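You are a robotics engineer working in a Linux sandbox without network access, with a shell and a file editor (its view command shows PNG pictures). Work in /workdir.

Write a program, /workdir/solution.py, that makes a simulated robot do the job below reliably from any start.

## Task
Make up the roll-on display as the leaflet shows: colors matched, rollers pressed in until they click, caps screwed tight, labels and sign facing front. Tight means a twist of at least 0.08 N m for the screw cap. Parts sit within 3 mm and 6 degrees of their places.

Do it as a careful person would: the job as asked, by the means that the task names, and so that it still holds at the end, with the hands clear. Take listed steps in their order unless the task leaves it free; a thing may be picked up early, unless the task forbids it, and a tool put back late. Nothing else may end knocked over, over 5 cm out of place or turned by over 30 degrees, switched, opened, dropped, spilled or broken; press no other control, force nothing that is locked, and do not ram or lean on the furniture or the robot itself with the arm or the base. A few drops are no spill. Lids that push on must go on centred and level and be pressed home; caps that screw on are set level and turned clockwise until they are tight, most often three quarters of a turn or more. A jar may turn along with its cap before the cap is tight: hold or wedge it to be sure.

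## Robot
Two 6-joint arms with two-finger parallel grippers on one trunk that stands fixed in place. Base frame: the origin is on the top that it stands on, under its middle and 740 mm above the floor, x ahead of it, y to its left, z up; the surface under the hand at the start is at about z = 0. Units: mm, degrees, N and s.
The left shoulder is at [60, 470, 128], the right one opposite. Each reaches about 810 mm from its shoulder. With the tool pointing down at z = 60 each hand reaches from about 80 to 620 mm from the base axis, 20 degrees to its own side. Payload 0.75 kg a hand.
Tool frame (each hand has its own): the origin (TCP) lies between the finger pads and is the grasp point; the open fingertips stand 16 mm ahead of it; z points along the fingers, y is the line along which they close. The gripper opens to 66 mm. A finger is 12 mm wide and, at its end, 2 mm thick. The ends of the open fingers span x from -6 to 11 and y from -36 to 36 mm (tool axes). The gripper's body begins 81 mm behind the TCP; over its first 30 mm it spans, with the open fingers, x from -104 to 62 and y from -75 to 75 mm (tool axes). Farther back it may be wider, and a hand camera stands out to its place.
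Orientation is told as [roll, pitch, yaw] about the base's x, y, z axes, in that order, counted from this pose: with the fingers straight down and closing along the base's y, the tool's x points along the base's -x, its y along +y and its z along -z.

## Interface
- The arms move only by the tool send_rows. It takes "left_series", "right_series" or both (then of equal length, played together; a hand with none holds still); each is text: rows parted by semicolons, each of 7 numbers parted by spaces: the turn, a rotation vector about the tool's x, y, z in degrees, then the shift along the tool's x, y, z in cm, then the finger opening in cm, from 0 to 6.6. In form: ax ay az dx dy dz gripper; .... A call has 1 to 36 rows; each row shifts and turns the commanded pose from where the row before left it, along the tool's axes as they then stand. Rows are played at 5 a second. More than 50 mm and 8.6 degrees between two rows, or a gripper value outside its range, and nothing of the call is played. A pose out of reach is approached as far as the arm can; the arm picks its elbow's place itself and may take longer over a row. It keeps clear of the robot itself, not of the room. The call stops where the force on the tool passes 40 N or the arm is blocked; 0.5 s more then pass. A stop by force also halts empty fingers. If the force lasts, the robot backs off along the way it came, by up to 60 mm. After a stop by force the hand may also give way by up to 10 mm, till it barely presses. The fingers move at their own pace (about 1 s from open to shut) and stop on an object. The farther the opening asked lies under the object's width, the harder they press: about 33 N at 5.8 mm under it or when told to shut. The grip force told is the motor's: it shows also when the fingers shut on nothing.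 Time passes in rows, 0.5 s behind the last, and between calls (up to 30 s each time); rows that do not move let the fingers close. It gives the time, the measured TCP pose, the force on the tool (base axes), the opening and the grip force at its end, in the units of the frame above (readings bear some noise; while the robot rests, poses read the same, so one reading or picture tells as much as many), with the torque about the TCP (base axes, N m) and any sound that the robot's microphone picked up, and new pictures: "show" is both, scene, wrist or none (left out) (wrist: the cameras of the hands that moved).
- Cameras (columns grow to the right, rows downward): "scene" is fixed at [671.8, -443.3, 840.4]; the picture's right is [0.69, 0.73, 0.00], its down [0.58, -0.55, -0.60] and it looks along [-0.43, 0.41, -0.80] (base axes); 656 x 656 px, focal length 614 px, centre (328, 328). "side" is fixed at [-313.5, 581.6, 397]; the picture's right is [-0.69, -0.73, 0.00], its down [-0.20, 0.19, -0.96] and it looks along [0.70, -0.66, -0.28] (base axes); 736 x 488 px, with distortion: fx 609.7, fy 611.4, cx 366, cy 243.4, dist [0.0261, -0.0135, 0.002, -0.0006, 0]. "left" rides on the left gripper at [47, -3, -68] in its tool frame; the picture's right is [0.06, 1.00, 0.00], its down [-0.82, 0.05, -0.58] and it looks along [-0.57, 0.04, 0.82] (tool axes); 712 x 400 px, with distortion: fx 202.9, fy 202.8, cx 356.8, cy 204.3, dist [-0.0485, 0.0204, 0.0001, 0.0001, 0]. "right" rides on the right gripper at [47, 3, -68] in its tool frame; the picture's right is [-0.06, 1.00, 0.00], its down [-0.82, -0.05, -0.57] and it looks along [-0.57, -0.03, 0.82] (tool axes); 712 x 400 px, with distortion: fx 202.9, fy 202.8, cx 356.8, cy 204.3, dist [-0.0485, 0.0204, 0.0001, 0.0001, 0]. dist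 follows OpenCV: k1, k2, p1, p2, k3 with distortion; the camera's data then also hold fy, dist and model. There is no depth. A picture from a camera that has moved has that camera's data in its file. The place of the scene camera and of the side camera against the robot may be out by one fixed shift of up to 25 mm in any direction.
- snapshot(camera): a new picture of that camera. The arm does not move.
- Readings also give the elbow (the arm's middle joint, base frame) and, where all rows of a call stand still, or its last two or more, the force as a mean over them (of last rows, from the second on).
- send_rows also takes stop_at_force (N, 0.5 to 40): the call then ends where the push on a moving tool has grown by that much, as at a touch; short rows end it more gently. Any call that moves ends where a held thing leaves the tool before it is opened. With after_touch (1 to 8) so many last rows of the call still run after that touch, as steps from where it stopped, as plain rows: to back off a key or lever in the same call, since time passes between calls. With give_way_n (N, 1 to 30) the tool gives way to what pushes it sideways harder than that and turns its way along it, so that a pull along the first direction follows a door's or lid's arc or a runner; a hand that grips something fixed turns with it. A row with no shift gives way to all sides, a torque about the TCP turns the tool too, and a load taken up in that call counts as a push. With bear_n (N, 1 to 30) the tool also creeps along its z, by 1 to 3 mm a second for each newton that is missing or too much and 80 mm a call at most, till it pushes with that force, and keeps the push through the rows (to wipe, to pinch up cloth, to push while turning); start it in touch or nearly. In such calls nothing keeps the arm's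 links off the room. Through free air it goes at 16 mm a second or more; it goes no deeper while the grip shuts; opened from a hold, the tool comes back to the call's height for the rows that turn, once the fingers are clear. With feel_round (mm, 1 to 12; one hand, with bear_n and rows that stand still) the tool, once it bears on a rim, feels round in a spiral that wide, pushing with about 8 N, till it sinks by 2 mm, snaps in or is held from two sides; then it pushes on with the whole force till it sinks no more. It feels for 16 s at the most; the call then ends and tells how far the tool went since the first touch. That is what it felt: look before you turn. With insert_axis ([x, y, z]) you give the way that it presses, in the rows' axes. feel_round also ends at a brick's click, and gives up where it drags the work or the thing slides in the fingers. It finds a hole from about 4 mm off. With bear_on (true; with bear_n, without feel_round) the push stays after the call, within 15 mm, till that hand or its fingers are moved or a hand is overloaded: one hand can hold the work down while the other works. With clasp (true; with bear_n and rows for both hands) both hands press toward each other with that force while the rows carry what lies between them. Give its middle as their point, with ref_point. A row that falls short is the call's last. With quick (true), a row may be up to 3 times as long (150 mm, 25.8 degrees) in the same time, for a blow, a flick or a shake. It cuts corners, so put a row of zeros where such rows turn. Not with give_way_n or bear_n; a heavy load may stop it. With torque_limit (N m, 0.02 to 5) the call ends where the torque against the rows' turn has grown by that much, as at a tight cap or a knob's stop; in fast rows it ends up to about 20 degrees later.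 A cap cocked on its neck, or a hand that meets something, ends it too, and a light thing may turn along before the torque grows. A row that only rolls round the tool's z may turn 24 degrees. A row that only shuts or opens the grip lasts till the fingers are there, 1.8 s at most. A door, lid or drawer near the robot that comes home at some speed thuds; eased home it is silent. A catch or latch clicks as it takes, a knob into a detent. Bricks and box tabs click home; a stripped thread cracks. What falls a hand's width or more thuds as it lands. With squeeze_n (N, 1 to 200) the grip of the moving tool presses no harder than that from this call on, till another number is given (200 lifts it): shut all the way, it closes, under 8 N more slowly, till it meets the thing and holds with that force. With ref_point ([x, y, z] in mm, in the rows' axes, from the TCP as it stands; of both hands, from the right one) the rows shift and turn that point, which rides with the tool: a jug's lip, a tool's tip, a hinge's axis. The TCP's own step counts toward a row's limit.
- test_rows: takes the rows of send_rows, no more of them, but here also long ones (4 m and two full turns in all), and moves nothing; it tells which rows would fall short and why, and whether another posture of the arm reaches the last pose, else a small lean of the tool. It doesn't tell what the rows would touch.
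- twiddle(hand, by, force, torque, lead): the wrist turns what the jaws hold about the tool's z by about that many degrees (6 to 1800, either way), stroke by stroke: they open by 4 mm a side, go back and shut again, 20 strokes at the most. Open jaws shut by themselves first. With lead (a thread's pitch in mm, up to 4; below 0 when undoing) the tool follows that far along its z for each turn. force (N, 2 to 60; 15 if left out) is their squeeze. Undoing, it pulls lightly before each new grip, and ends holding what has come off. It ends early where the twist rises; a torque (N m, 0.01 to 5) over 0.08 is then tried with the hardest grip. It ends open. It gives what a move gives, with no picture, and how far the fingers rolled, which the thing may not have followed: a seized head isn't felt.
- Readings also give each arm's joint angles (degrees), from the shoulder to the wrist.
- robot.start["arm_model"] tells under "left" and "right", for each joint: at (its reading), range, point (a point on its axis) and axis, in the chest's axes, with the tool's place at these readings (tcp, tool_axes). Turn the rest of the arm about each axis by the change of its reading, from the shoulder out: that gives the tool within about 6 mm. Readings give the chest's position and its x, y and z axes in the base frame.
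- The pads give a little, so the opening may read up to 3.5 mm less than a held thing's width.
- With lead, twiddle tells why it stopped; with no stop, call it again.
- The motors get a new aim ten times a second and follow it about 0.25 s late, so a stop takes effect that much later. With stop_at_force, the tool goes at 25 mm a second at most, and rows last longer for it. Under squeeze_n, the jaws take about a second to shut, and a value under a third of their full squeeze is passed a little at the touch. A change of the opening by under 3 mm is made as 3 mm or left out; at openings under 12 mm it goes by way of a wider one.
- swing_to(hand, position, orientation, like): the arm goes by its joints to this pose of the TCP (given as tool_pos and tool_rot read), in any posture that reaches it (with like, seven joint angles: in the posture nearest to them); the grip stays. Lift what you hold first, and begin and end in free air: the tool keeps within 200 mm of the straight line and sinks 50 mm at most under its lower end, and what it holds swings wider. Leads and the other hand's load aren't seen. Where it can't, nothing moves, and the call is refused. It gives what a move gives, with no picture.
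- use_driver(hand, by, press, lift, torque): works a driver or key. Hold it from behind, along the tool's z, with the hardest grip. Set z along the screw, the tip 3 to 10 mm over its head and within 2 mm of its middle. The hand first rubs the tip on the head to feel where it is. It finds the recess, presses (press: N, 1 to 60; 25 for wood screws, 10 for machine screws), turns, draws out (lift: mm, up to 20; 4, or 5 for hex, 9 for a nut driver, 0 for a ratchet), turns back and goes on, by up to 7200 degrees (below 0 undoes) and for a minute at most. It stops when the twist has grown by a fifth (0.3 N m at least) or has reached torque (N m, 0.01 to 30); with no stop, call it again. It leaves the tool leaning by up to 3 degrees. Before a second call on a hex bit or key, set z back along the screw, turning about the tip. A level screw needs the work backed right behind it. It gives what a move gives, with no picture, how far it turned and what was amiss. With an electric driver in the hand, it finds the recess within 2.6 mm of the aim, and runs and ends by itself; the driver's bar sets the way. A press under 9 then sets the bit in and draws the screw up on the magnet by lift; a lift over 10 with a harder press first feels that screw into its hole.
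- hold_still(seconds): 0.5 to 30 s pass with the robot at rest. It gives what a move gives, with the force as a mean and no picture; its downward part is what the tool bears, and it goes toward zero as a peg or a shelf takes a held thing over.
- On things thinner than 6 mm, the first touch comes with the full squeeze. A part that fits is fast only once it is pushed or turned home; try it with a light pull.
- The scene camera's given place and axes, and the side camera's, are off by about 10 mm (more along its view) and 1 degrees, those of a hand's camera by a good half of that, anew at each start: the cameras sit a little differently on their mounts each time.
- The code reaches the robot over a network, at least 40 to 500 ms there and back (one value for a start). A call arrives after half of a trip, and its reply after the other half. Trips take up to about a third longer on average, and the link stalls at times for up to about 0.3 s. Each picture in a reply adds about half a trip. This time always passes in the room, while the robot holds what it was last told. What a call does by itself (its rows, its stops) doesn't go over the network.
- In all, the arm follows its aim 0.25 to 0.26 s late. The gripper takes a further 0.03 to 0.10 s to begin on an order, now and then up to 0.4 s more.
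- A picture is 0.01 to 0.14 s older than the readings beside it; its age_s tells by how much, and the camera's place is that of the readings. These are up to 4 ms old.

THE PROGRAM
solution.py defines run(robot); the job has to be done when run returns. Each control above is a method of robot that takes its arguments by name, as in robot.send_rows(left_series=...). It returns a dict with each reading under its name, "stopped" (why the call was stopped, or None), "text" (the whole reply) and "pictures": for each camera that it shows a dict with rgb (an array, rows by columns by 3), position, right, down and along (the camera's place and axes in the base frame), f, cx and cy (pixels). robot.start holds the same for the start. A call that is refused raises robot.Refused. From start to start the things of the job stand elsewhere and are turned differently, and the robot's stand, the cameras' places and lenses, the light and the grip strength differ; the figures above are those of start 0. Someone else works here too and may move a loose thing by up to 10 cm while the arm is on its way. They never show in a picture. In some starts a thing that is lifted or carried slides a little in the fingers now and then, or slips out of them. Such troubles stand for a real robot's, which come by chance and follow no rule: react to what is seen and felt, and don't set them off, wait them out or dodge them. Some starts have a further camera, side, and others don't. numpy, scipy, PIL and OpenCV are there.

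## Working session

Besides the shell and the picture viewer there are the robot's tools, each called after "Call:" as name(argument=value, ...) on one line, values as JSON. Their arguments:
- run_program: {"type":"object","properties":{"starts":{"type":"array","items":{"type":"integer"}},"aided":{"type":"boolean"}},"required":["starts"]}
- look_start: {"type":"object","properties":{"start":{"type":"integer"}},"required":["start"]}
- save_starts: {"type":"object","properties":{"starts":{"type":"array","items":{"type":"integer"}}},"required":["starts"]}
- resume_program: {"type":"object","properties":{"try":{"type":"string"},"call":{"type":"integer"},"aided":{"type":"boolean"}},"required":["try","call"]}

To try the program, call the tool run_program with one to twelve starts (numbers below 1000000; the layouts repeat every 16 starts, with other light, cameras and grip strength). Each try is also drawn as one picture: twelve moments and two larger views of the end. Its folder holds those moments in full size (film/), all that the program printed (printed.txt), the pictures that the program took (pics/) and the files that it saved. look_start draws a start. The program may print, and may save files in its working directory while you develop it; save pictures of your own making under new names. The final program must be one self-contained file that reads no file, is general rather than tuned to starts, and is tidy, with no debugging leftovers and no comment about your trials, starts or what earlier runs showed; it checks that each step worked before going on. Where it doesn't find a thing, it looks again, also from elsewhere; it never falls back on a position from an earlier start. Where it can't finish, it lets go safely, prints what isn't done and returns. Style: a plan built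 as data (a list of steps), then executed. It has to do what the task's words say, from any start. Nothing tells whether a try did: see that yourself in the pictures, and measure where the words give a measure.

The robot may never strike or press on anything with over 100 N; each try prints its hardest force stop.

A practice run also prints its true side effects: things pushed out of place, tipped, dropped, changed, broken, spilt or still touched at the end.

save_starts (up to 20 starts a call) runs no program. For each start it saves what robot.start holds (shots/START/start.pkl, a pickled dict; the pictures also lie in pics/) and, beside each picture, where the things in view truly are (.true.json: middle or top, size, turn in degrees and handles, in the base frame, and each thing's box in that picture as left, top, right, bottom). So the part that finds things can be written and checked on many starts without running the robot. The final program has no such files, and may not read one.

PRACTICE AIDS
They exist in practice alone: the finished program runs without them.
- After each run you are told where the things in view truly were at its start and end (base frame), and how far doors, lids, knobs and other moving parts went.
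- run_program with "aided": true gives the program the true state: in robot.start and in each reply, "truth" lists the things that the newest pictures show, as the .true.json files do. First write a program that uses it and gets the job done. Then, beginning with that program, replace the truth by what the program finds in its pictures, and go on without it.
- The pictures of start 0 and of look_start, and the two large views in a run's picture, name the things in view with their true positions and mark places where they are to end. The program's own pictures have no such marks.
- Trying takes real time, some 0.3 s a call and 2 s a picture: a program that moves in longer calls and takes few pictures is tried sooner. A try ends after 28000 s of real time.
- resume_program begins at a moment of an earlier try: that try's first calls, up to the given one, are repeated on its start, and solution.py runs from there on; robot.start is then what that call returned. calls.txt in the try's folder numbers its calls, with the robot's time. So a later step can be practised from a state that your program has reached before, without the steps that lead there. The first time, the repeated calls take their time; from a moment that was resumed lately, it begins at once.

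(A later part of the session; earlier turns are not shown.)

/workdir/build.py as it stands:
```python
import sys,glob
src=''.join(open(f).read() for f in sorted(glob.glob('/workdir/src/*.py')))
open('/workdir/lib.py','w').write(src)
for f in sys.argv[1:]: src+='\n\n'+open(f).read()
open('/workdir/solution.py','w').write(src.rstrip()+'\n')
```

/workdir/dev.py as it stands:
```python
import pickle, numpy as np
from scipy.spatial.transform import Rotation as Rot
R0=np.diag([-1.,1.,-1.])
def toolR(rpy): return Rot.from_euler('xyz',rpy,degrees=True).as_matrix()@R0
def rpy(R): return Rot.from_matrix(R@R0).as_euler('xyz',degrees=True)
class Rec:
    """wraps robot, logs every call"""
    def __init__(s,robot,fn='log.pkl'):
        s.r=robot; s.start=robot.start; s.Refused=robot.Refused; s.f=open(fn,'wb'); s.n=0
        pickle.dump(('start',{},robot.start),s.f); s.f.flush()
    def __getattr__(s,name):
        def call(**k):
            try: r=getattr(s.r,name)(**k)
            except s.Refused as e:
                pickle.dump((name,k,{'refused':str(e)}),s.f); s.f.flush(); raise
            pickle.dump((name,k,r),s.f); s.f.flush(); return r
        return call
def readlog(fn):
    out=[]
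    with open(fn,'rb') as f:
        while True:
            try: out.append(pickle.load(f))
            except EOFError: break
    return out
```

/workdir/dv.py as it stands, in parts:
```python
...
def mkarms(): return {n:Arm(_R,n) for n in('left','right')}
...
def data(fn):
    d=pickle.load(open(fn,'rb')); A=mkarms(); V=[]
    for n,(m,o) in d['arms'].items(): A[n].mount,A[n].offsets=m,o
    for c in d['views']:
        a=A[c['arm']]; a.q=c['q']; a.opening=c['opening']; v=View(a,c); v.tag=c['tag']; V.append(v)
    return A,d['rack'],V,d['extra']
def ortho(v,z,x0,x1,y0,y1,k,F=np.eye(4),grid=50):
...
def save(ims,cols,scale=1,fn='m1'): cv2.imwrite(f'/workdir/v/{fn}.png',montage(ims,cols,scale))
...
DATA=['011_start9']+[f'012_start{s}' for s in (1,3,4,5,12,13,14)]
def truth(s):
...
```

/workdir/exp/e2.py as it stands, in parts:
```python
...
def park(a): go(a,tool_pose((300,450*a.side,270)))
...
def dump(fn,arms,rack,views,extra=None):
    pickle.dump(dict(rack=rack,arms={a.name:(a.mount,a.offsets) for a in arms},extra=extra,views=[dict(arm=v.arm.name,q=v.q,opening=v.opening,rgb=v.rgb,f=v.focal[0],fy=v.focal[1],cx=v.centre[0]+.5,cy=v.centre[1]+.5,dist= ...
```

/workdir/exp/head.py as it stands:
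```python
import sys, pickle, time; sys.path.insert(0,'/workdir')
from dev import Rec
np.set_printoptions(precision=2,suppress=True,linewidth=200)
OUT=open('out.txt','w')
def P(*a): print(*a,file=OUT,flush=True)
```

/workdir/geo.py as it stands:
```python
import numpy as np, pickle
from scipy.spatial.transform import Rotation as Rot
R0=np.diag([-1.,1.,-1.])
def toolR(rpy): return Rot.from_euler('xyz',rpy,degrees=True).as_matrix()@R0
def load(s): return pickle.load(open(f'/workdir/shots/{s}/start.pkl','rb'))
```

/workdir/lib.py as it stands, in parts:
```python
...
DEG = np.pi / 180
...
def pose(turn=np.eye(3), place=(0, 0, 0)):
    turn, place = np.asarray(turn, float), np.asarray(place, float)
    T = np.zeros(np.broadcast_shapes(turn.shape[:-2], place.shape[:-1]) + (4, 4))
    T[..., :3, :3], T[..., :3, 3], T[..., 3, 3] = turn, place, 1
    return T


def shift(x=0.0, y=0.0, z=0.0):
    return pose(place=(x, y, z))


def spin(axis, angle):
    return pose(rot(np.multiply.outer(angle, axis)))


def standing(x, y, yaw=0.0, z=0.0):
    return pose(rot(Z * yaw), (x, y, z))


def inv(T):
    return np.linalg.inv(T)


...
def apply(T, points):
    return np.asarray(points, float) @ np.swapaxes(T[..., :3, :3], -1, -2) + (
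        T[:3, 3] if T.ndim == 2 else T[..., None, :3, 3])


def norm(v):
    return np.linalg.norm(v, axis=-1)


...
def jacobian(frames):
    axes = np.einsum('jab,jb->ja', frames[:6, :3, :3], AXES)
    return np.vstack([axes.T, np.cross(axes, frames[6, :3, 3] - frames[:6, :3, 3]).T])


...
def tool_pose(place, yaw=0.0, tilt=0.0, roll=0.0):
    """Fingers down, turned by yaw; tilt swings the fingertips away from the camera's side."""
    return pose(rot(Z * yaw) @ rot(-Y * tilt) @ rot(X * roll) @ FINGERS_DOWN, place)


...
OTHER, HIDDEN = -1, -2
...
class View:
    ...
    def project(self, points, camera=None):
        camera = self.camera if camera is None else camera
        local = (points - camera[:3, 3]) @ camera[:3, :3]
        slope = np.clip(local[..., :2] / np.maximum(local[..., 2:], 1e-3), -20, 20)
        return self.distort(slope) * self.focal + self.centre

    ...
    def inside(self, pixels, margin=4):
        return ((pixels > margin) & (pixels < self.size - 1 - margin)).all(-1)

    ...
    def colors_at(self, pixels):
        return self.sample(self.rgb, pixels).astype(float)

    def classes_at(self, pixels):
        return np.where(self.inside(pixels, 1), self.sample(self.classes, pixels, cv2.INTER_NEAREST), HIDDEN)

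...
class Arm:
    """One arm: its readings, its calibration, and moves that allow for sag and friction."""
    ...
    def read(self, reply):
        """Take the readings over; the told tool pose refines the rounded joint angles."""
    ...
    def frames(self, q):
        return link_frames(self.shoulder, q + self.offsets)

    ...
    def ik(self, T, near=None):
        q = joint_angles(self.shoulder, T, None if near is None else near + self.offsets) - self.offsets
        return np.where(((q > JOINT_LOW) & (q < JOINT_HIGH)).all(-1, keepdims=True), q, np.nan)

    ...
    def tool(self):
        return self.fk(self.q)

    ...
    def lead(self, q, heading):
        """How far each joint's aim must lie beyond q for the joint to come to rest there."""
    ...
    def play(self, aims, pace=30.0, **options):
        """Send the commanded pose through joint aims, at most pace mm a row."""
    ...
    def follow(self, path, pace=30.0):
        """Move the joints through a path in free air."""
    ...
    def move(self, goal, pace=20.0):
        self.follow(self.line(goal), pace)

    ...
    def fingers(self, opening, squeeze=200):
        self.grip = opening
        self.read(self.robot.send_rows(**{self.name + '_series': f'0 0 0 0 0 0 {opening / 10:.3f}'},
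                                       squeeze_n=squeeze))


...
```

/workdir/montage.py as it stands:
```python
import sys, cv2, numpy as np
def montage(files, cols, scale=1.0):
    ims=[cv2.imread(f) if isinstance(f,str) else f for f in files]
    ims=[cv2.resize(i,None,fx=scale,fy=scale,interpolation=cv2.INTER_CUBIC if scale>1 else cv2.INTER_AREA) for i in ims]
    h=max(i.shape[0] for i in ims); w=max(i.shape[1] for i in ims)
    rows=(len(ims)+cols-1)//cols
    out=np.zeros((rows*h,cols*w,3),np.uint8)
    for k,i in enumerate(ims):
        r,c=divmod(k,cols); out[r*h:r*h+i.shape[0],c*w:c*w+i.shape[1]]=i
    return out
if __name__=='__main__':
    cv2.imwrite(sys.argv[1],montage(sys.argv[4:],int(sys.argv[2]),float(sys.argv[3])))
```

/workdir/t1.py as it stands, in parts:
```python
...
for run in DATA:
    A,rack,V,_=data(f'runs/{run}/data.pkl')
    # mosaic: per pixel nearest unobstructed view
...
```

View /workdir/v/m1.png

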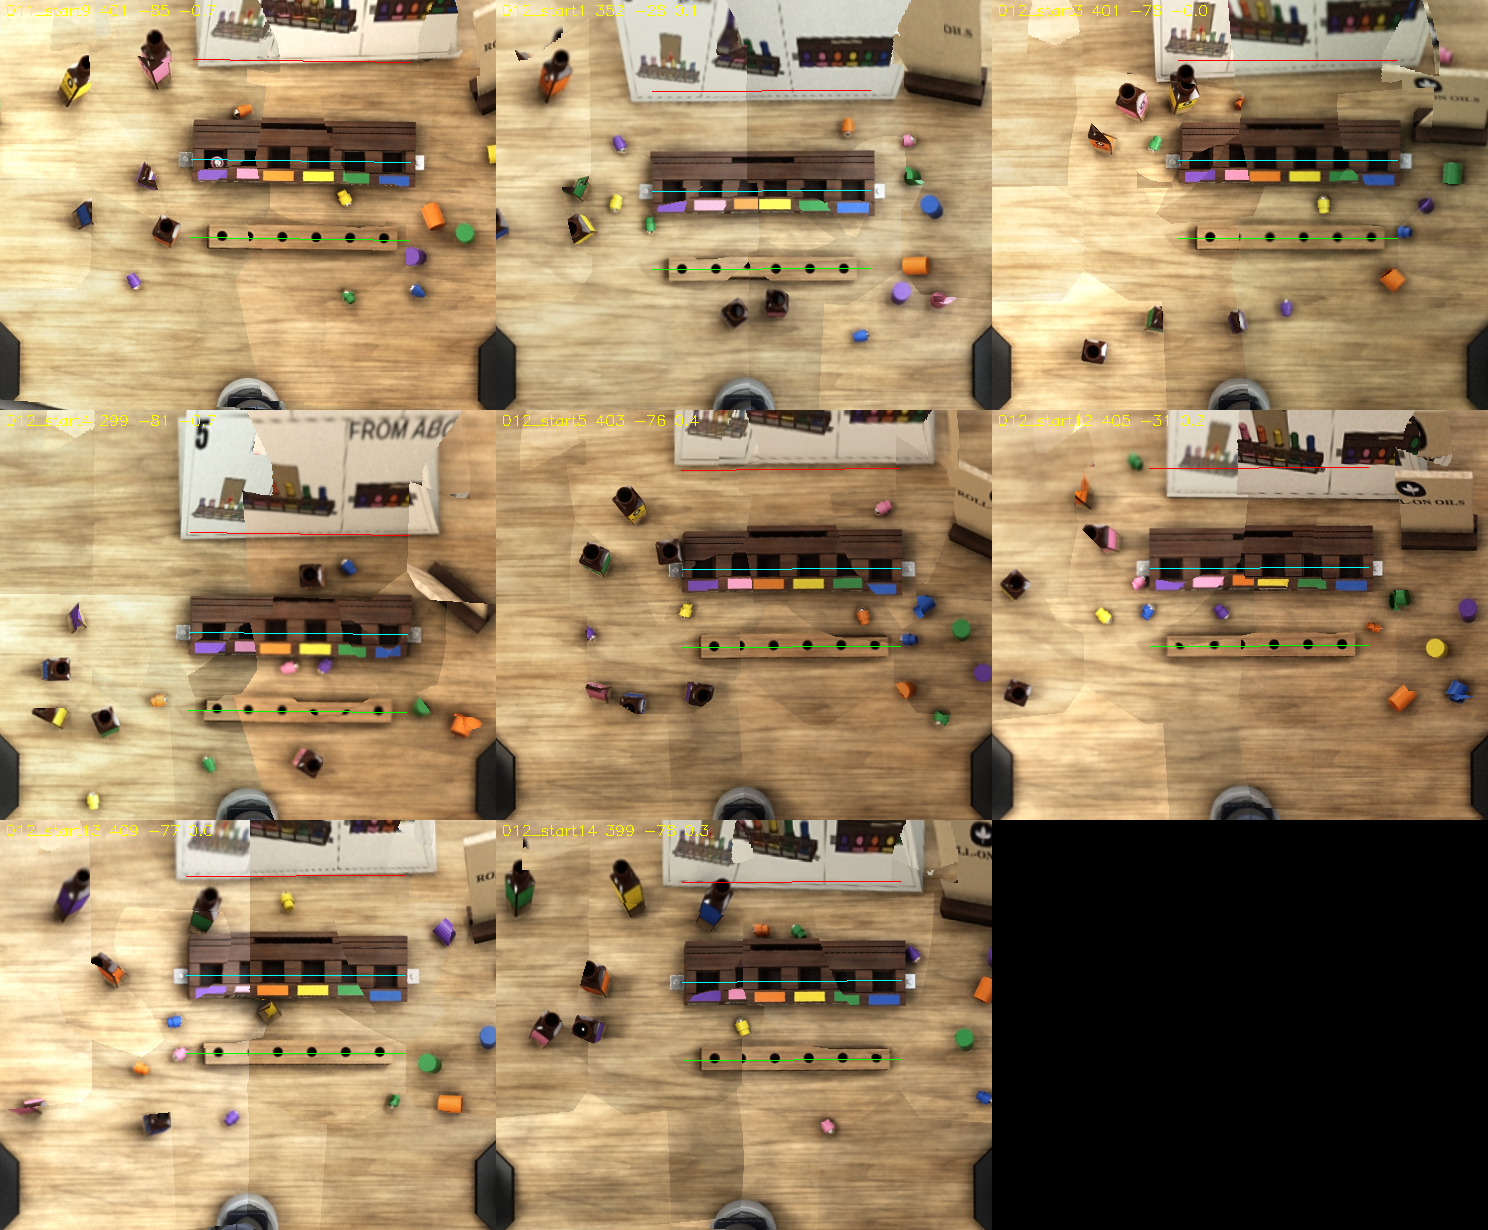

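```bash
cd /workdir && find runs -name 'log.pkl' | xargs ls -la; cat k5.py | head -50; cat k7.py | head -40; head -20 runs/012_start1/calls.txt; cat runs/012_start1/printed.txt | head
```

```text
-rw-r--r-- 1 agent agent 32413038 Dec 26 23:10 runs/005_start0/log.pkl
-rw-r--r-- 1 agent agent 52103919 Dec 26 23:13 runs/006_start0/log.pkl
-rw-r--r-- 1 agent agent 52104126 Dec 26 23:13 runs/006_start10/log.pkl
-rw-r--r-- 1 agent agent 52103967 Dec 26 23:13 runs/006_start6/log.pkl
-rw-r--r-- 1 agent agent  4833409 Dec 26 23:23 runs/007_start0/log.pkl
-rw-r--r-- 1 agent agent  4833820 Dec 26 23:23 runs/007_start6/log.pkl
-rw-r--r-- 1 agent agent  4182756 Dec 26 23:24 runs/008_start0/log.pkl
-rw-r--r-- 1 agent agent  6290997 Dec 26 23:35 runs/009_start0/log.pkl
from kin0 import *
from rackba import *
g=dict(G,pk=34.2,sl=114.2,l0=7.8,l1=23.7)
X0=rack_edges(g)[0]
cal=pickle.load(open('cal0.pkl','rb'))
data={}
for st,runs in {'0':['005_start0','006_start0'],'6':['006_start6'],'10':['006_start10']}.items():
    obs=[];views=[]
    for run in runs:
        for h,v,r in load_views(run):
            if run.startswith('006') and sum(x[0]==h for x in views)<9: views.append((h,v,r[h+'_opening']))
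            o=initpose(v,g)
            f=o and fitpose(v,o[0],g)
            if not f or len(f[1])<120: continue
            T,idx,m,n,K,res=f
            fn=lambda T:((v.proj(X0[idx],T)-m)*n).sum(1)
            J=np.stack([(fn(T@exp6(e*1e-4))-fn(T))/1e-4 for e in np.eye(6)],1)
            C=np.linalg.inv(J.T@J)*.4**2+np.diag([np.radians(.05)**2]*3+[.15**2]*3)
            obs.append((h,qfine(h,r),T,np.linalg.cholesky(np.linalg.inv(C)).T))
    data[st]=obs,[(h,dict(rgb=v.rgb,f=v.f[0],fy=v.f[1],cx=v.c[0]+.5,cy=v.c[1]+.5,dist=v.d,right=v.T0[:3,0],down=v.T0[:3,1],along=v.T0[:3,2],position=v.T0[:3,3]),o) for h,v,o in views]
pickle.dump(data,open('k5.pkl','wb'))
v=View([x for x in data['10'][1] if x[0]=='left'][1][1]); C=cam0('left')@exp6(cal['10']['left'][:6])
for u,x in (((309.5,157),6),((311,175),-6),((307,156.5),6),((200,188),14),((255,342),-10),((414,164),6),((410,181),-6)):
    d=C[:3,:3]@v.rays_cam(np.array(u,float)); o=C[:3,3]; print(u,o+d*(x-o[0])/d[0],o+d*(16-o[2])/d[2])
print([ (h,o) for h,c,o in data['10'][1]])
im=cv2.resize((255*(v.rgb[130:400,150:560,::-1]/255)**.6).astype(np.uint8),None,fx=3.5,fy=3.5,interpolation=cv2.INTER_CUBIC); cv2.imwrite('v/m1.png',im)
from kin0 import *
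import pickle,glob
np.set_printoptions(precision=3,suppress=True,linewidth=200)
for f in ['runs/007_start0/fr.pkl','runs/007_start6/fr.pkl']:
  for hh in('left','right'):
    d=[x for x in pickle.load(open(f,'rb')) if x[0]==hh]
    U=[];Tq=[];Gs=[];S=[];kind=[];FF=[];JJ=[];qp=None;M=[]
    for h,k,dq,qc,q,r in d:
        J=jac(h,q); F=np.array(r.get(h+'_mean force',r[h+'_force'])); FF.append(F); JJ.append(J)
        Fr=frames(h,q); A=np.array([x[:3,:3]@a for x,a in zip(Fr,AX)]); P=np.array([x[:3,3] for x in Fr])
        lever=lambda p:np.cross(p-P[:6],[0,0,-1])
        g=.3*(lever(P[2])*A).sum(1)*[1,1,0,0,0,0]+.25*(lever(P[4])*A).sum(1)*[1,1,1,1,0,0]+.45*(lever(P[5])*A).sum(1)
        U.append(np.degrees(qc-q));Gs.append(g/300);S.append(np.degrees(dq)*np.ones(6));kind.append(k=='move'); M.append(np.degrees(q-qp) if qp is not None else np.zeros(6)); qp=q
    U,Gs,S,kind,M=map(np.array,(U,Gs,S,kind,M))
    print(f,hh,len(d))
    for j in range(6):
        ok=kind&(abs(M[:,j])>.8)&(M[:,j]*S[:,j]>0); s=np.sign(M[ok,j]); g=Gs[ok,j]
        X=np.c_[np.ones(len(s)),g,s,s*abs(g)]; c=np.linalg.solve(X.T@X+np.diag([.01,.05,.01,.05]),X.T@U[ok,j])
        print(j,ok.sum(),'g range',g.min().round(2),g.max().round(2),c,'res',(X@c-U[ok,j]).std().round(3))
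1 0.9 s swing_to
2 5.5 s send_rows
3 6.5 s swing_to
4 8.6 s send_rows
5 10.6 s send_rows
6 11.6 s send_rows
7 13.7 s send_rows
8 14.7 s send_rows
9 17.4 s send_rows
10 18.3 s send_rows
11 20.8 s send_rows
12 21.8 s send_rows
13 24.1 s send_rows
14 25.1 s send_rows
15 27.2 s send_rows
16 28.2 s send_rows
17 30.5 s send_rows
18 31.5 s send_rows
19 34.6 s send_rows
20 35.6 s send_rows
```

```bash
cd /workdir && cat > exp/e3.py <<'E'
def run(robot):
    a=Arm(robot,'right'); l=Arm(robot,'left'); park(l); rec=[]
    def note(tag):
        a.read(robot.hold_still(seconds=.5)); r=a.reply
        rec.append((tag,a.aim.copy(),a.q.copy(),np.r_[r['right_ft_torque'],r.get('right_mean force',r['right_force'])]))
        P(tag,a.tool[:3,3],(a.aim-a.q)/DEG,rec[-1][3])
    a.fingers(0)
    for tilt,yaw in((0,0),(35,70),(30,20)):
        up=tool_pose((140,-90,150),yaw*DEG,tilt*DEG); a.follow([a.ik(up)]); note('free')
        T=tool_pose((140,-90,22),yaw*DEG,tilt*DEG); a.move(T); note('free')
        try:
            for d in((0,0,-10),(0,0,-20),(0,0,-30),(15,0,-30),(-15,0,-30),(0,15,-30),(0,-15,-30),(0,0,-15)):
                q=a.ik(shift(*d)@T,a.q); a.play([q+a.lead(q,0)],8); note(str(d))
        except Trouble as e: P(e)
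        a.move(up)
    P(a.reply['text']); P(a.reply.keys())
    pickle.dump(rec,open('k.pkl','wb'))
E
python3 build.py exp/head.py exp/e2.py exp/e3.py
```

```text
(no output)
```

Call:
run_program(starts=[0])

```text
start 0: the program ran to its end; ended at 69 s after 35 calls; force stops 3, the hardest at 50 N; side effects: none; picture: runs/013_start0/film.png
truly, at the start (base frame, mm): lavender oil bottle middle [389.0, 362.0, 38.0], turned -126.0 degrees; rose oil bottle middle [455.0, 13.0, 38.0], turned -28.0 degrees; orange oil bottle middle [214.0, 190.0, 38.0], turned 60.0 degrees; lemon oil bottle middle [252.0, 262.0, 38.0], turned 94.0 degrees; mint oil bottle middle [318.0, 281.0, 38.0], turned -136.0 degrees; juniper oil bottle middle [498.0, 329.0, 38.0], turned 65.0 degrees; wooden sign middle [431.0, -367.0, 76.0], turned -83.0 degrees; roller plug middle [92.0, -247.0, 9.0], turned 52.0 degrees; screw cap middle [344.0, -364.0, 17.0], turned -128.0 degrees; roller plug middle [279.0, -177.0, 9.0], turned -29.0 degrees; screw cap middle [142.0, -363.0, 17.0], turned -100.0 degrees; roller plug middle [388.0, 196.0, 9.0], turned -7.0 degrees; screw cap middle [249.0, -263.0, 17.0], turned -86.0 degrees; roller plug middle [463.0, 144.0, 9.0], turned -138.0 degrees; screw cap middle [307.0, -447.0, 17.0], turned -125.0 degrees; roller plug middle [457.0, -81.0, 9.0], turned 33.0 degrees
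truly, at the end (base frame, mm): lavender oil bottle middle [389.0, 362.0, 38.0], turned -126.0 degrees; rose oil bottle middle [455.0, 13.0, 38.0], turned -28.0 degrees; orange oil bottle middle [214.0, 190.0, 38.0], turned 60.0 degrees; lemon oil bottle middle [252.0, 262.0, 38.0], turned 94.0 degrees; mint oil bottle middle [318.0, 281.0, 38.0], turned -136.0 degrees; juniper oil bottle middle [498.0, 329.0, 38.0], turned 65.0 degrees; wooden sign middle [431.0, -367.0, 76.0], turned -83.0 degrees; roller plug middle [92.0, -247.0, 9.0], turned 52.0 degrees; screw cap middle [344.0, -364.0, 17.0], turned -128.0 degrees; roller plug middle [279.0, -177.0, 9.0], turned -29.0 degrees; screw cap middle [142.0, -363.0, 17.0], turned -100.0 degrees; roller plug middle [388.0, 196.0, 9.0], turned -7.0 degrees; screw cap middle [249.0, -263.0, 17.0], turned -86.0 degrees; roller plug middle [463.0, 144.0, 9.0], turned -138.0 degrees; screw cap middle [307.0, -447.0, 17.0], turned -125.0 degrees; roller plug middle [457.0, -81.0, 9.0], turned 33.0 degrees
```

```bash
cd /workdir && cat runs/013_start0/out.txt; cat > t2.py <<'E'
from dv import *
rec=pickle.load(open('runs/013_start0/k.pkl','rb')); a=mkarms()['right']
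D=[];Tq=[]
for tag,aim,q,w in rec:
    J=jacobian(a.frames(q)); J[3:]/=1000
    D.append((aim-q-a.lead(q,0))/DEG); Tq.append(-J.T@w)
D=np.array(D);Tq=np.array(Tq)
for j in range(6):
    c=np.polyfit(D[:,j],Tq[:,j],1); print(j,c,(np.polyval(c,D[:,j])-Tq[:,j]).std(),np.ptp(D[:,j]))
E
python3 t2.py
```

```text
free [138.01 -90.39 151.49] [-0.17 -1.86  0.    0.18 -0.43  0.07] [-0.11  0.04 -0.02  1.27  3.63  0.5 ]
free [139.3  -91.01  21.5 ] [-0.27 -0.03 -0.12 -0.05 -0.2   0.04] [-0.08 -0.01 -0.04  0.03  0.68  1.61]
(0, 0, -10) [140.   -87.2   18.99] [-0.09 -0.19 -0.2  -0.08 -0.06  0.05] [-0.06  0.06 -0.01  0.24  0.63  1.26]
(0, 0, -20) [140.3  -86.09  16.2 ] [-0.08  0.67  0.12 -0.07 -0.88  0.06] [-0.22  0.   -0.01 -1.89 -7.31 21.34]
the right arm was stopped: stopped in row 2 (right hand): the force on the tool passed its limit at 45 N (the readings are from after the stop); the commanded pose is now the measured one
free [140.51 -90.2  150.7 ] [ 0.21 -1.51 -0.04 -0.03 -0.44 -0.29] [-0.09  0.02 -0.01  0.76  3.23  0.3 ]
free [139.2  -90.81  20.32] [-0.06 -0.13  0.02  0.31 -0.21 -0.28] [-0.06 -0.03 -0.04 -0.55  0.39  0.66]
(0, 0, -10) [140.7  -88.39  18.9 ] [-0.07  0.14 -0.08 -4.27 -0.42  4.39] [-0.09 -0.03 -0.04 -0.9  -3.72  4.95]
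(0, 0, -20) [141.39 -84.6   19.8 ] [-0.12  1.65 -0.14 -1.91 -0.28  1.81] [ -0.25   0.05  -0.07  -3.6  -17.2   21.39]
the right arm was stopped: stopped in row 3 (right hand): the force on the tool passed its limit at 50 N (the readings are from after the stop); the commanded pose is now the measured one
free [140.51 -89.19 150.31] [ 0.23 -0.11 -0.69 -0.26  0.28  0.42] [ 0.06  0.    0.08  0.37 -2.84 -0.99]
free [140.8  -92.09  20.69] [-0.06  0.01 -0.4   0.4   0.01 -0.47] [ 0.03  0.03  0.04  0.53 -0.83  3.73]
(0, 0, -10) [141.   -92.    20.69] [-0.01  0.44 -0.46 -0.72 -1.    0.96] [ -0.28  -0.02  -0.01  -2.63 -11.39  11.96]
the right arm was stopped: stopped in row 2 (right hand): the force on the tool passed its limit at 42 N (the readings are from after the stop); the commanded pose is now the measured one
time: 68.7
left_tool_pos: [298.4, 449.4, 270.0]
left_tool_rot: [0.1, 0.2, 0.1]
left_force: [-0.2, -0.3, 0.1]
left_ft_torque: [0.01, -0.01, 0.02]
left_opening: 66.0
left_finger_force: 0.1
left_joint angles: [5.1, -22.0, 0.0, 104.1, -0.1, 98.2, 5.1]
left_elbow: [3.0, 475.0, 429.1]
right_tool_pos: [139.3, -89.4, 150.2]
right_tool_rot: [-0.1, -30.0, 20.2]
right_force: [-0.1, 0.5, -2.2]
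right_ft_torque: [0.07, 0.02, 0.06]
right_opening: 0.0
right_finger_force: 0.1
right_joint angles: [92.4, 1.1, 0.0, 109.1, -32.0, 63.8, 85.1]
right_elbow: [57.0, -405.1, 427.0]
right joints allow a turn about the tool's z of: [90.0, -260.0]
chest position: [0.0, 0.0, 128.1]
chest axes: [[1.0, 0.0, 0.0], [0.0, 1.0, 0.0], [0.0, 0.0, 1.0]]
stops so far: 3, the hardest at 50 N
dict_keys(['stopped', 'text', 'time', 'left_tool_pos', 'left_tool_rot', 'left_force', 'left_ft_torque', 'left_opening', 'left_finger_force', 'left_joint angles', 'left_elbow', 'right_tool_pos', 'right_tool_rot', 'right_force', 'right_ft_torque', 'right_opening', 'right_finger_force', 'right_joint angles', 'right_elbow', "right joints allow a turn about the tool's z of", 'chest position', 'chest axes', 'stops so far', 'pictures'])
0 [0.27 0.06] 0.13966640253391946 0.5065674443891808
1 [ 2.01 -0.03] 1.6571505952584813 3.3248084049687376
2 [ 3.36 -0.39] 0.6814215538954175 0.7399751982686958
3 [ 0.02 -0.  ] 0.11754535673083344 4.756109420286978
4 [1.5  0.12] 0.5894429859725142 1.3519929663435069
5 [0. 0.] 0.04364731120127068 4.865291983318983
```

```bash
cd /workdir && cat > t3.py <<'E'
from dv import *
ims=[]
for run in DATA:
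    A,rack,V,_=data(f'runs/{run}/data.pkl'); s=int(run.split('start')[1]); t=[t for t in truth(s) if 'sign' in t['name']][0]
    c=np.array(t['centre'])*[1,1,.5]; L=[]
    for v in V:
        px=v.project(c)
        if v.inside(px,30) and (c-v.eye)@v.camera[:3,2]>30: L.append((norm(c-v.eye),v,px))
    L.sort(key=lambda x:x[0])
    for d,v,px in (L[0],L[min(2,len(L)-1)]):
        im=cv2.getRectSubPix(v.rgb,(240,220),tuple(map(float,px-[0,30])))[...,::-1].copy(); cv2.putText(im,f"{s} n{len(L)} {t['yaw']}",(3,12),0,.4,(0,255,255)); ims.append(im)
save(ims,4,1.5)
E
python3 t3.py
```

```text
(no output)
```

View /workdir/v/m1.png

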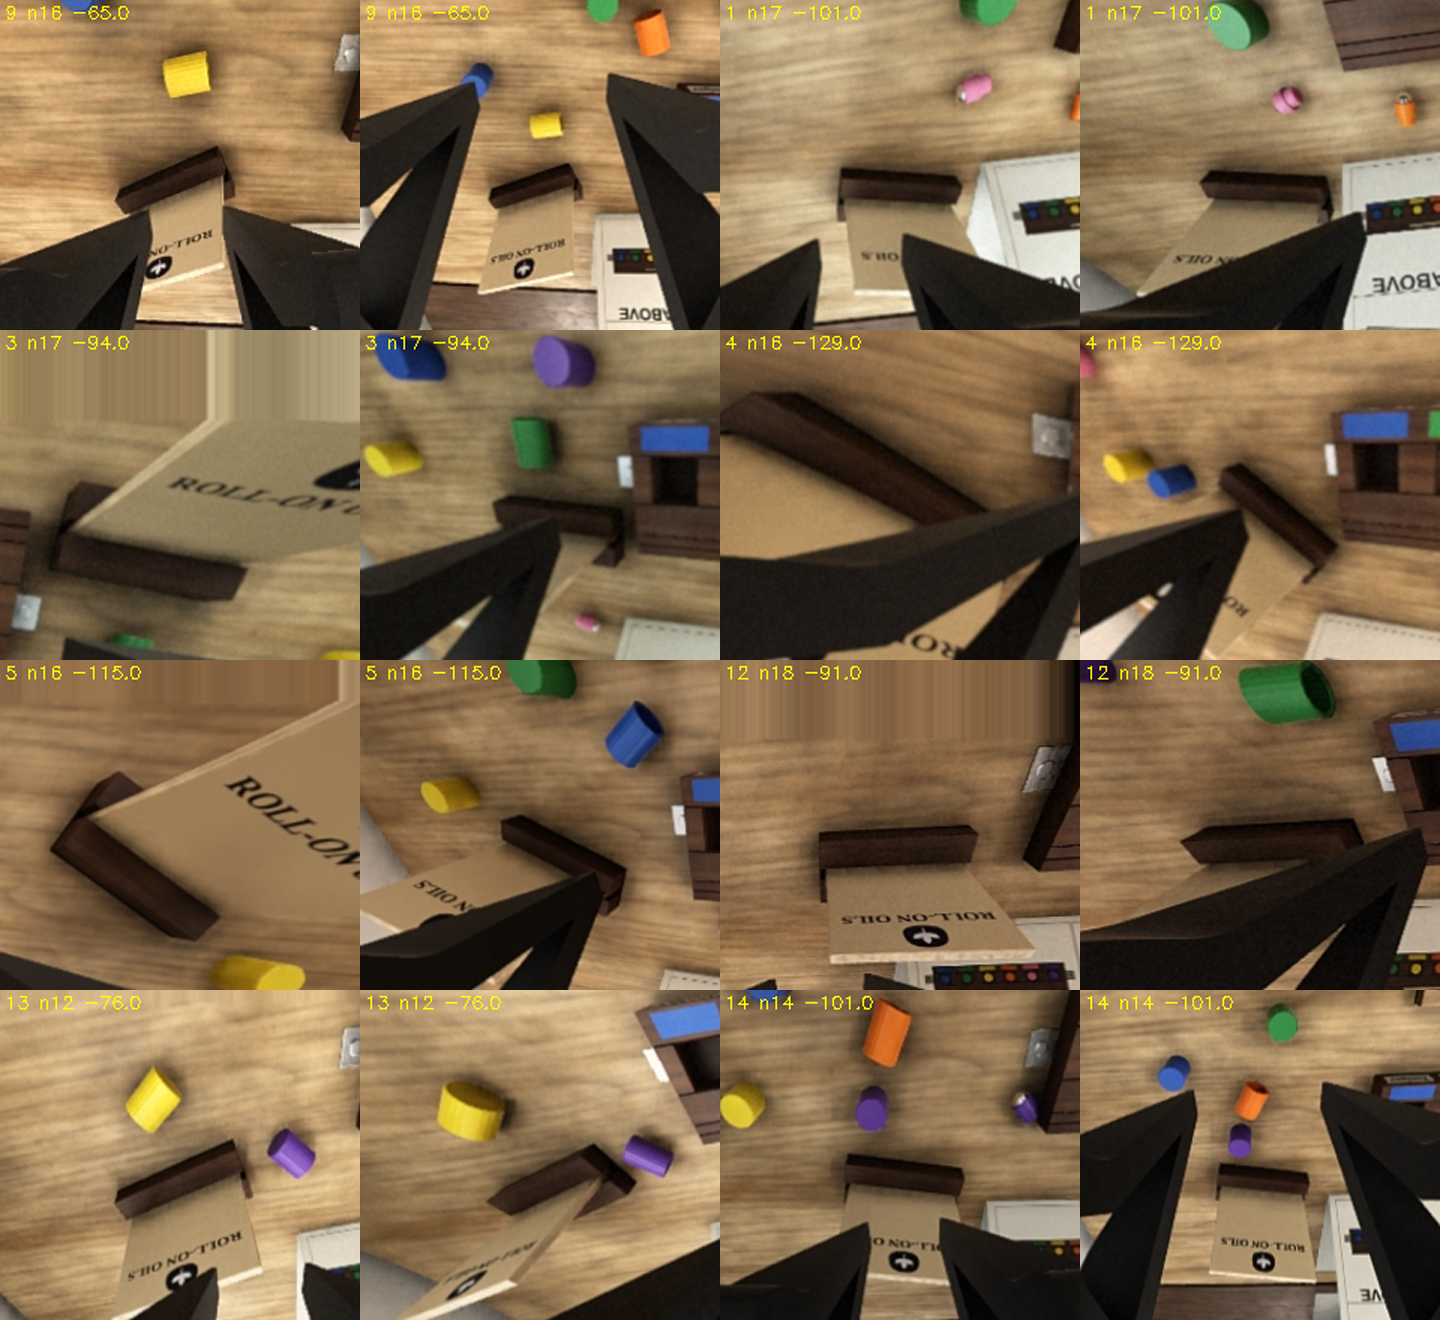

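```bash
cd /workdir && cat > t4.py <<'E'
from dv import *
ims=[]
for run,idx in (('012_start12',0),('011_start9',2),('012_start14',2)):
    A,rack,V,_=data(f'runs/{run}/data.pkl'); s=int(run.split('start')[1]); t=[t for t in truth(s) if 'sign' in t['name']][0]
    c=np.array(t['centre'])*[1,1,.5]; L=[]
    for v in V:
        px=v.project(c)
        if v.inside(px,30) and (c-v.eye)@v.camera[:3,2]>30: L.append((norm(c-v.eye),v,px))
    L.sort(key=lambda x:x[0]); v=L[idx][1]
    S=standing(*t['centre'][:2],(t['yaw']+90)*DEG,6); print(apply(inv(S),v.eye))
    F=S@pose(np.array([[0,0,-1],[0,1,0],[1,0,0.]]))
    ims.append(ortho(v,3,-30,160,-80,80,3,F,10))
    ims.append(ortho(v,19,-95,95,-80,80,3,S,10))
save(ims[::2]+ims[1::2],3,1)
E
python3 t4.py
```

```text
[-90.13 -60.22 282.02]
[-249.07  153.55  310.7 ]
[-280.68  -46.87  310.76]
```

View /workdir/v/m1.png

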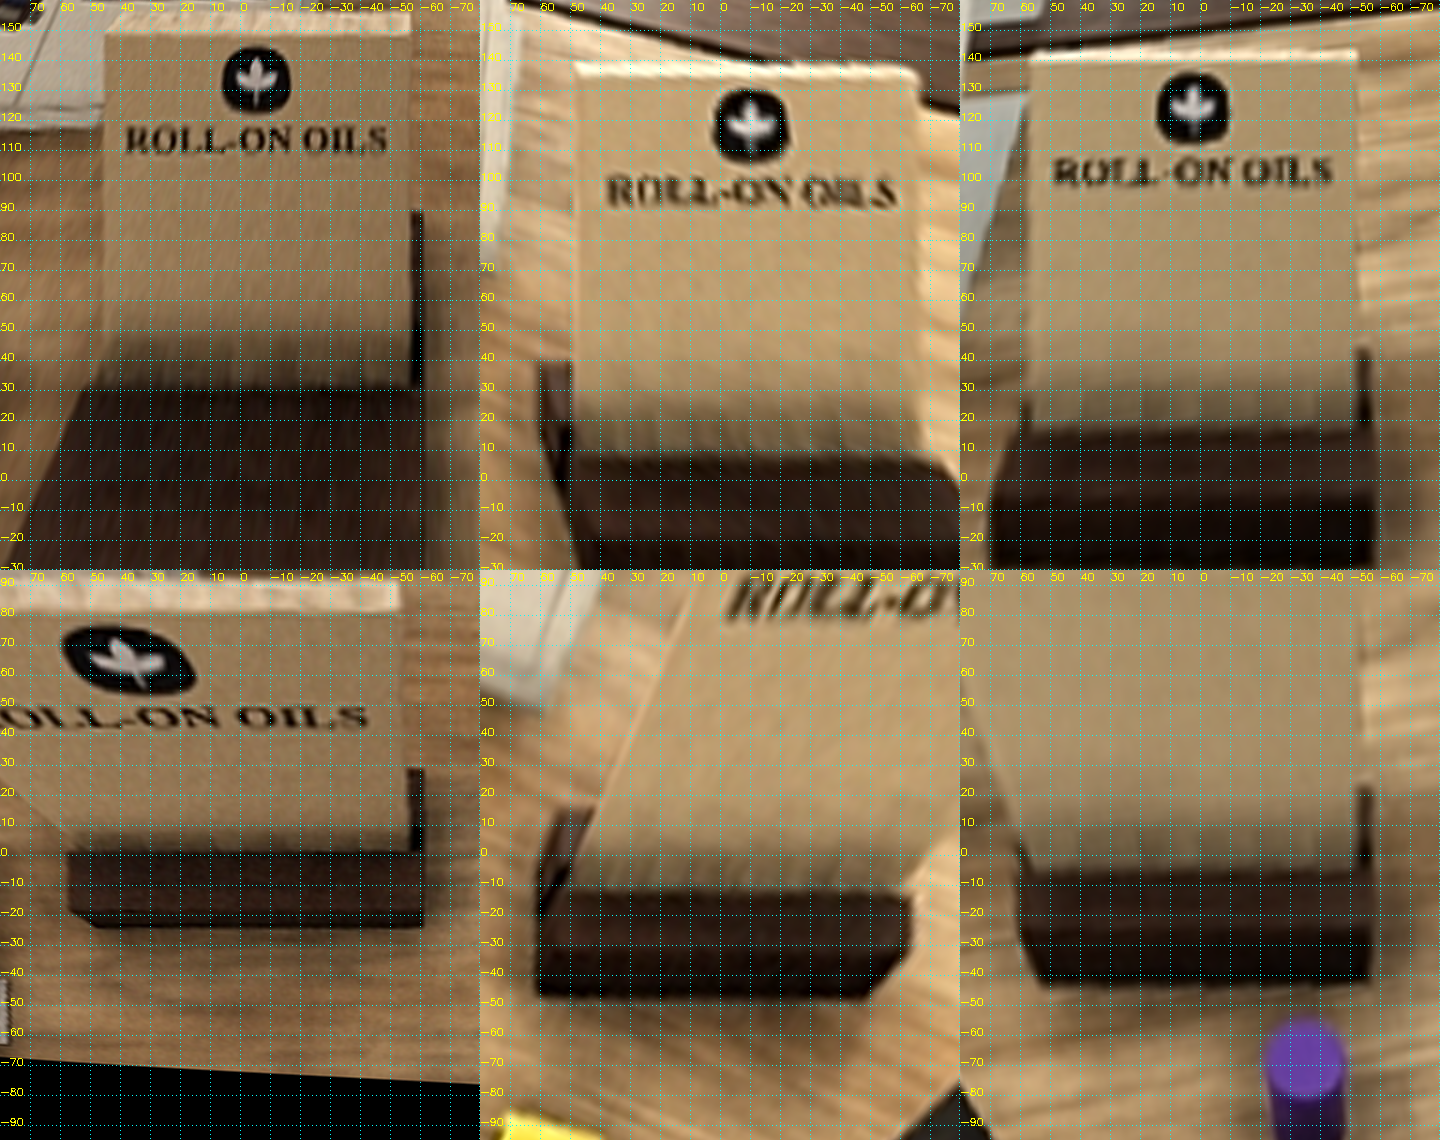

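```bash
cd /workdir && cat > t5.py <<'E'
from dv import *
def paper(c): return (c[...,2]>.78*c[...,0])&(c[...,2]>105)&(c[...,1]>.9*c[...,0])&(c[...,2]<1.15*c[...,0])
def share(V,P):
    n=0;s=0
    for v in V:
        px=v.project(P); ok=(v.classes_at(px)!=HIDDEN)&((P-v.eye)@v.camera[:3,2]>30)&(norm(P-v.eye)<520)
        n=n+ok; s=s+ok*paper(v.colors_at(px))
    return s/(n+.5)
ims=[]
for run in DATA:
    A,rack,V,_=data(f'runs/{run}/data.pkl')
    xs=np.arange(70,260,2.); ys=np.arange(-330,330,4.)
    P=apply(rack,np.stack([*np.meshgrid(xs,ys,indexing='ij'),np.zeros((len(xs),len(ys)))],-1)); S=share(V,P)
    prof=S[:,abs(ys)<130].mean(1); i=np.argmax(prof>.4); row=S[i+2:i+7].mean(0)>.4
    foot=xs[i]; best=[]
    for sl in np.arange(15,50,2.5):
        F=rack@shift(foot)@spin(Y,sl*DEG); Q=apply(F,np.stack([np.zeros((60,100)),*np.meshgrid(np.linspace(-130,130,100),np.linspace(20,140,60))],-1)); G=[];M=[]
        for v in V:
            px=v.project(Q); ok=(v.classes_at(px)!=HIDDEN)&((Q-v.eye)@v.camera[:3,2]>30); g=v.colors_at(px).mean(-1)
            if ok.mean()>.3: G.append((g-g[ok].mean())/g[ok].std()*ok); M.append(ok)
        G=np.array(G); best.append((((G.sum(0)**2-(G**2).sum(0)).mean()),sl))
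    sl=max(best)[1]; print(run,foot,ys[row].min(),ys[row].max(),sl,prof[i-4:i+4])
    F=rack@shift(foot)@spin(Y,sl*DEG)@pose(np.array([[0,0,-1],[0,1,0],[1,0,0.]]))
    c=apply(F,(200,0,0)); v=max(V,key=lambda v:(v.classes_at(v.project(apply(F,np.random.rand(300,3)*[300,400,0]-[0,200,0])))!=HIDDEN).mean()*(((c-v.eye)@v.camera[:3,2])>50))
    ims.append(ortho(v,0,-30,380,-300,300,.7,F,50))
save(ims,4)
E
python3 t5.py
```

```text
011_start9 162.0 -186.0 170.0 25.0 [0.02 0.1  0.21 0.33 0.47 0.64 0.78 0.85]
012_start1 148.0 -214.0 210.0 25.0 [0.   0.03 0.03 0.17 0.51 0.8  0.86 0.9 ]
012_start3 144.0 -134.0 214.0 25.0 [0.02 0.07 0.18 0.3  0.44 0.57 0.68 0.8 ]
012_start4 164.0 -158.0 194.0 20.0 [0.08 0.16 0.27 0.39 0.47 0.58 0.64 0.68]
012_start5 174.0 -234.0 186.0 22.5 [0.   0.   0.03 0.22 0.52 0.77 0.75 0.77]
012_start12 118.0 -230.0 146.0 25.0 [0.   0.   0.01 0.2  0.49 0.63 0.7  0.75]
012_start13 162.0 -222.0 194.0 25.0 [0.02 0.02 0.09 0.24 0.5  0.77 0.91 0.94]
012_start14 154.0 -218.0 206.0 25.0 [0.   0.05 0.19 0.37 0.52 0.68 0.75 0.79]
```

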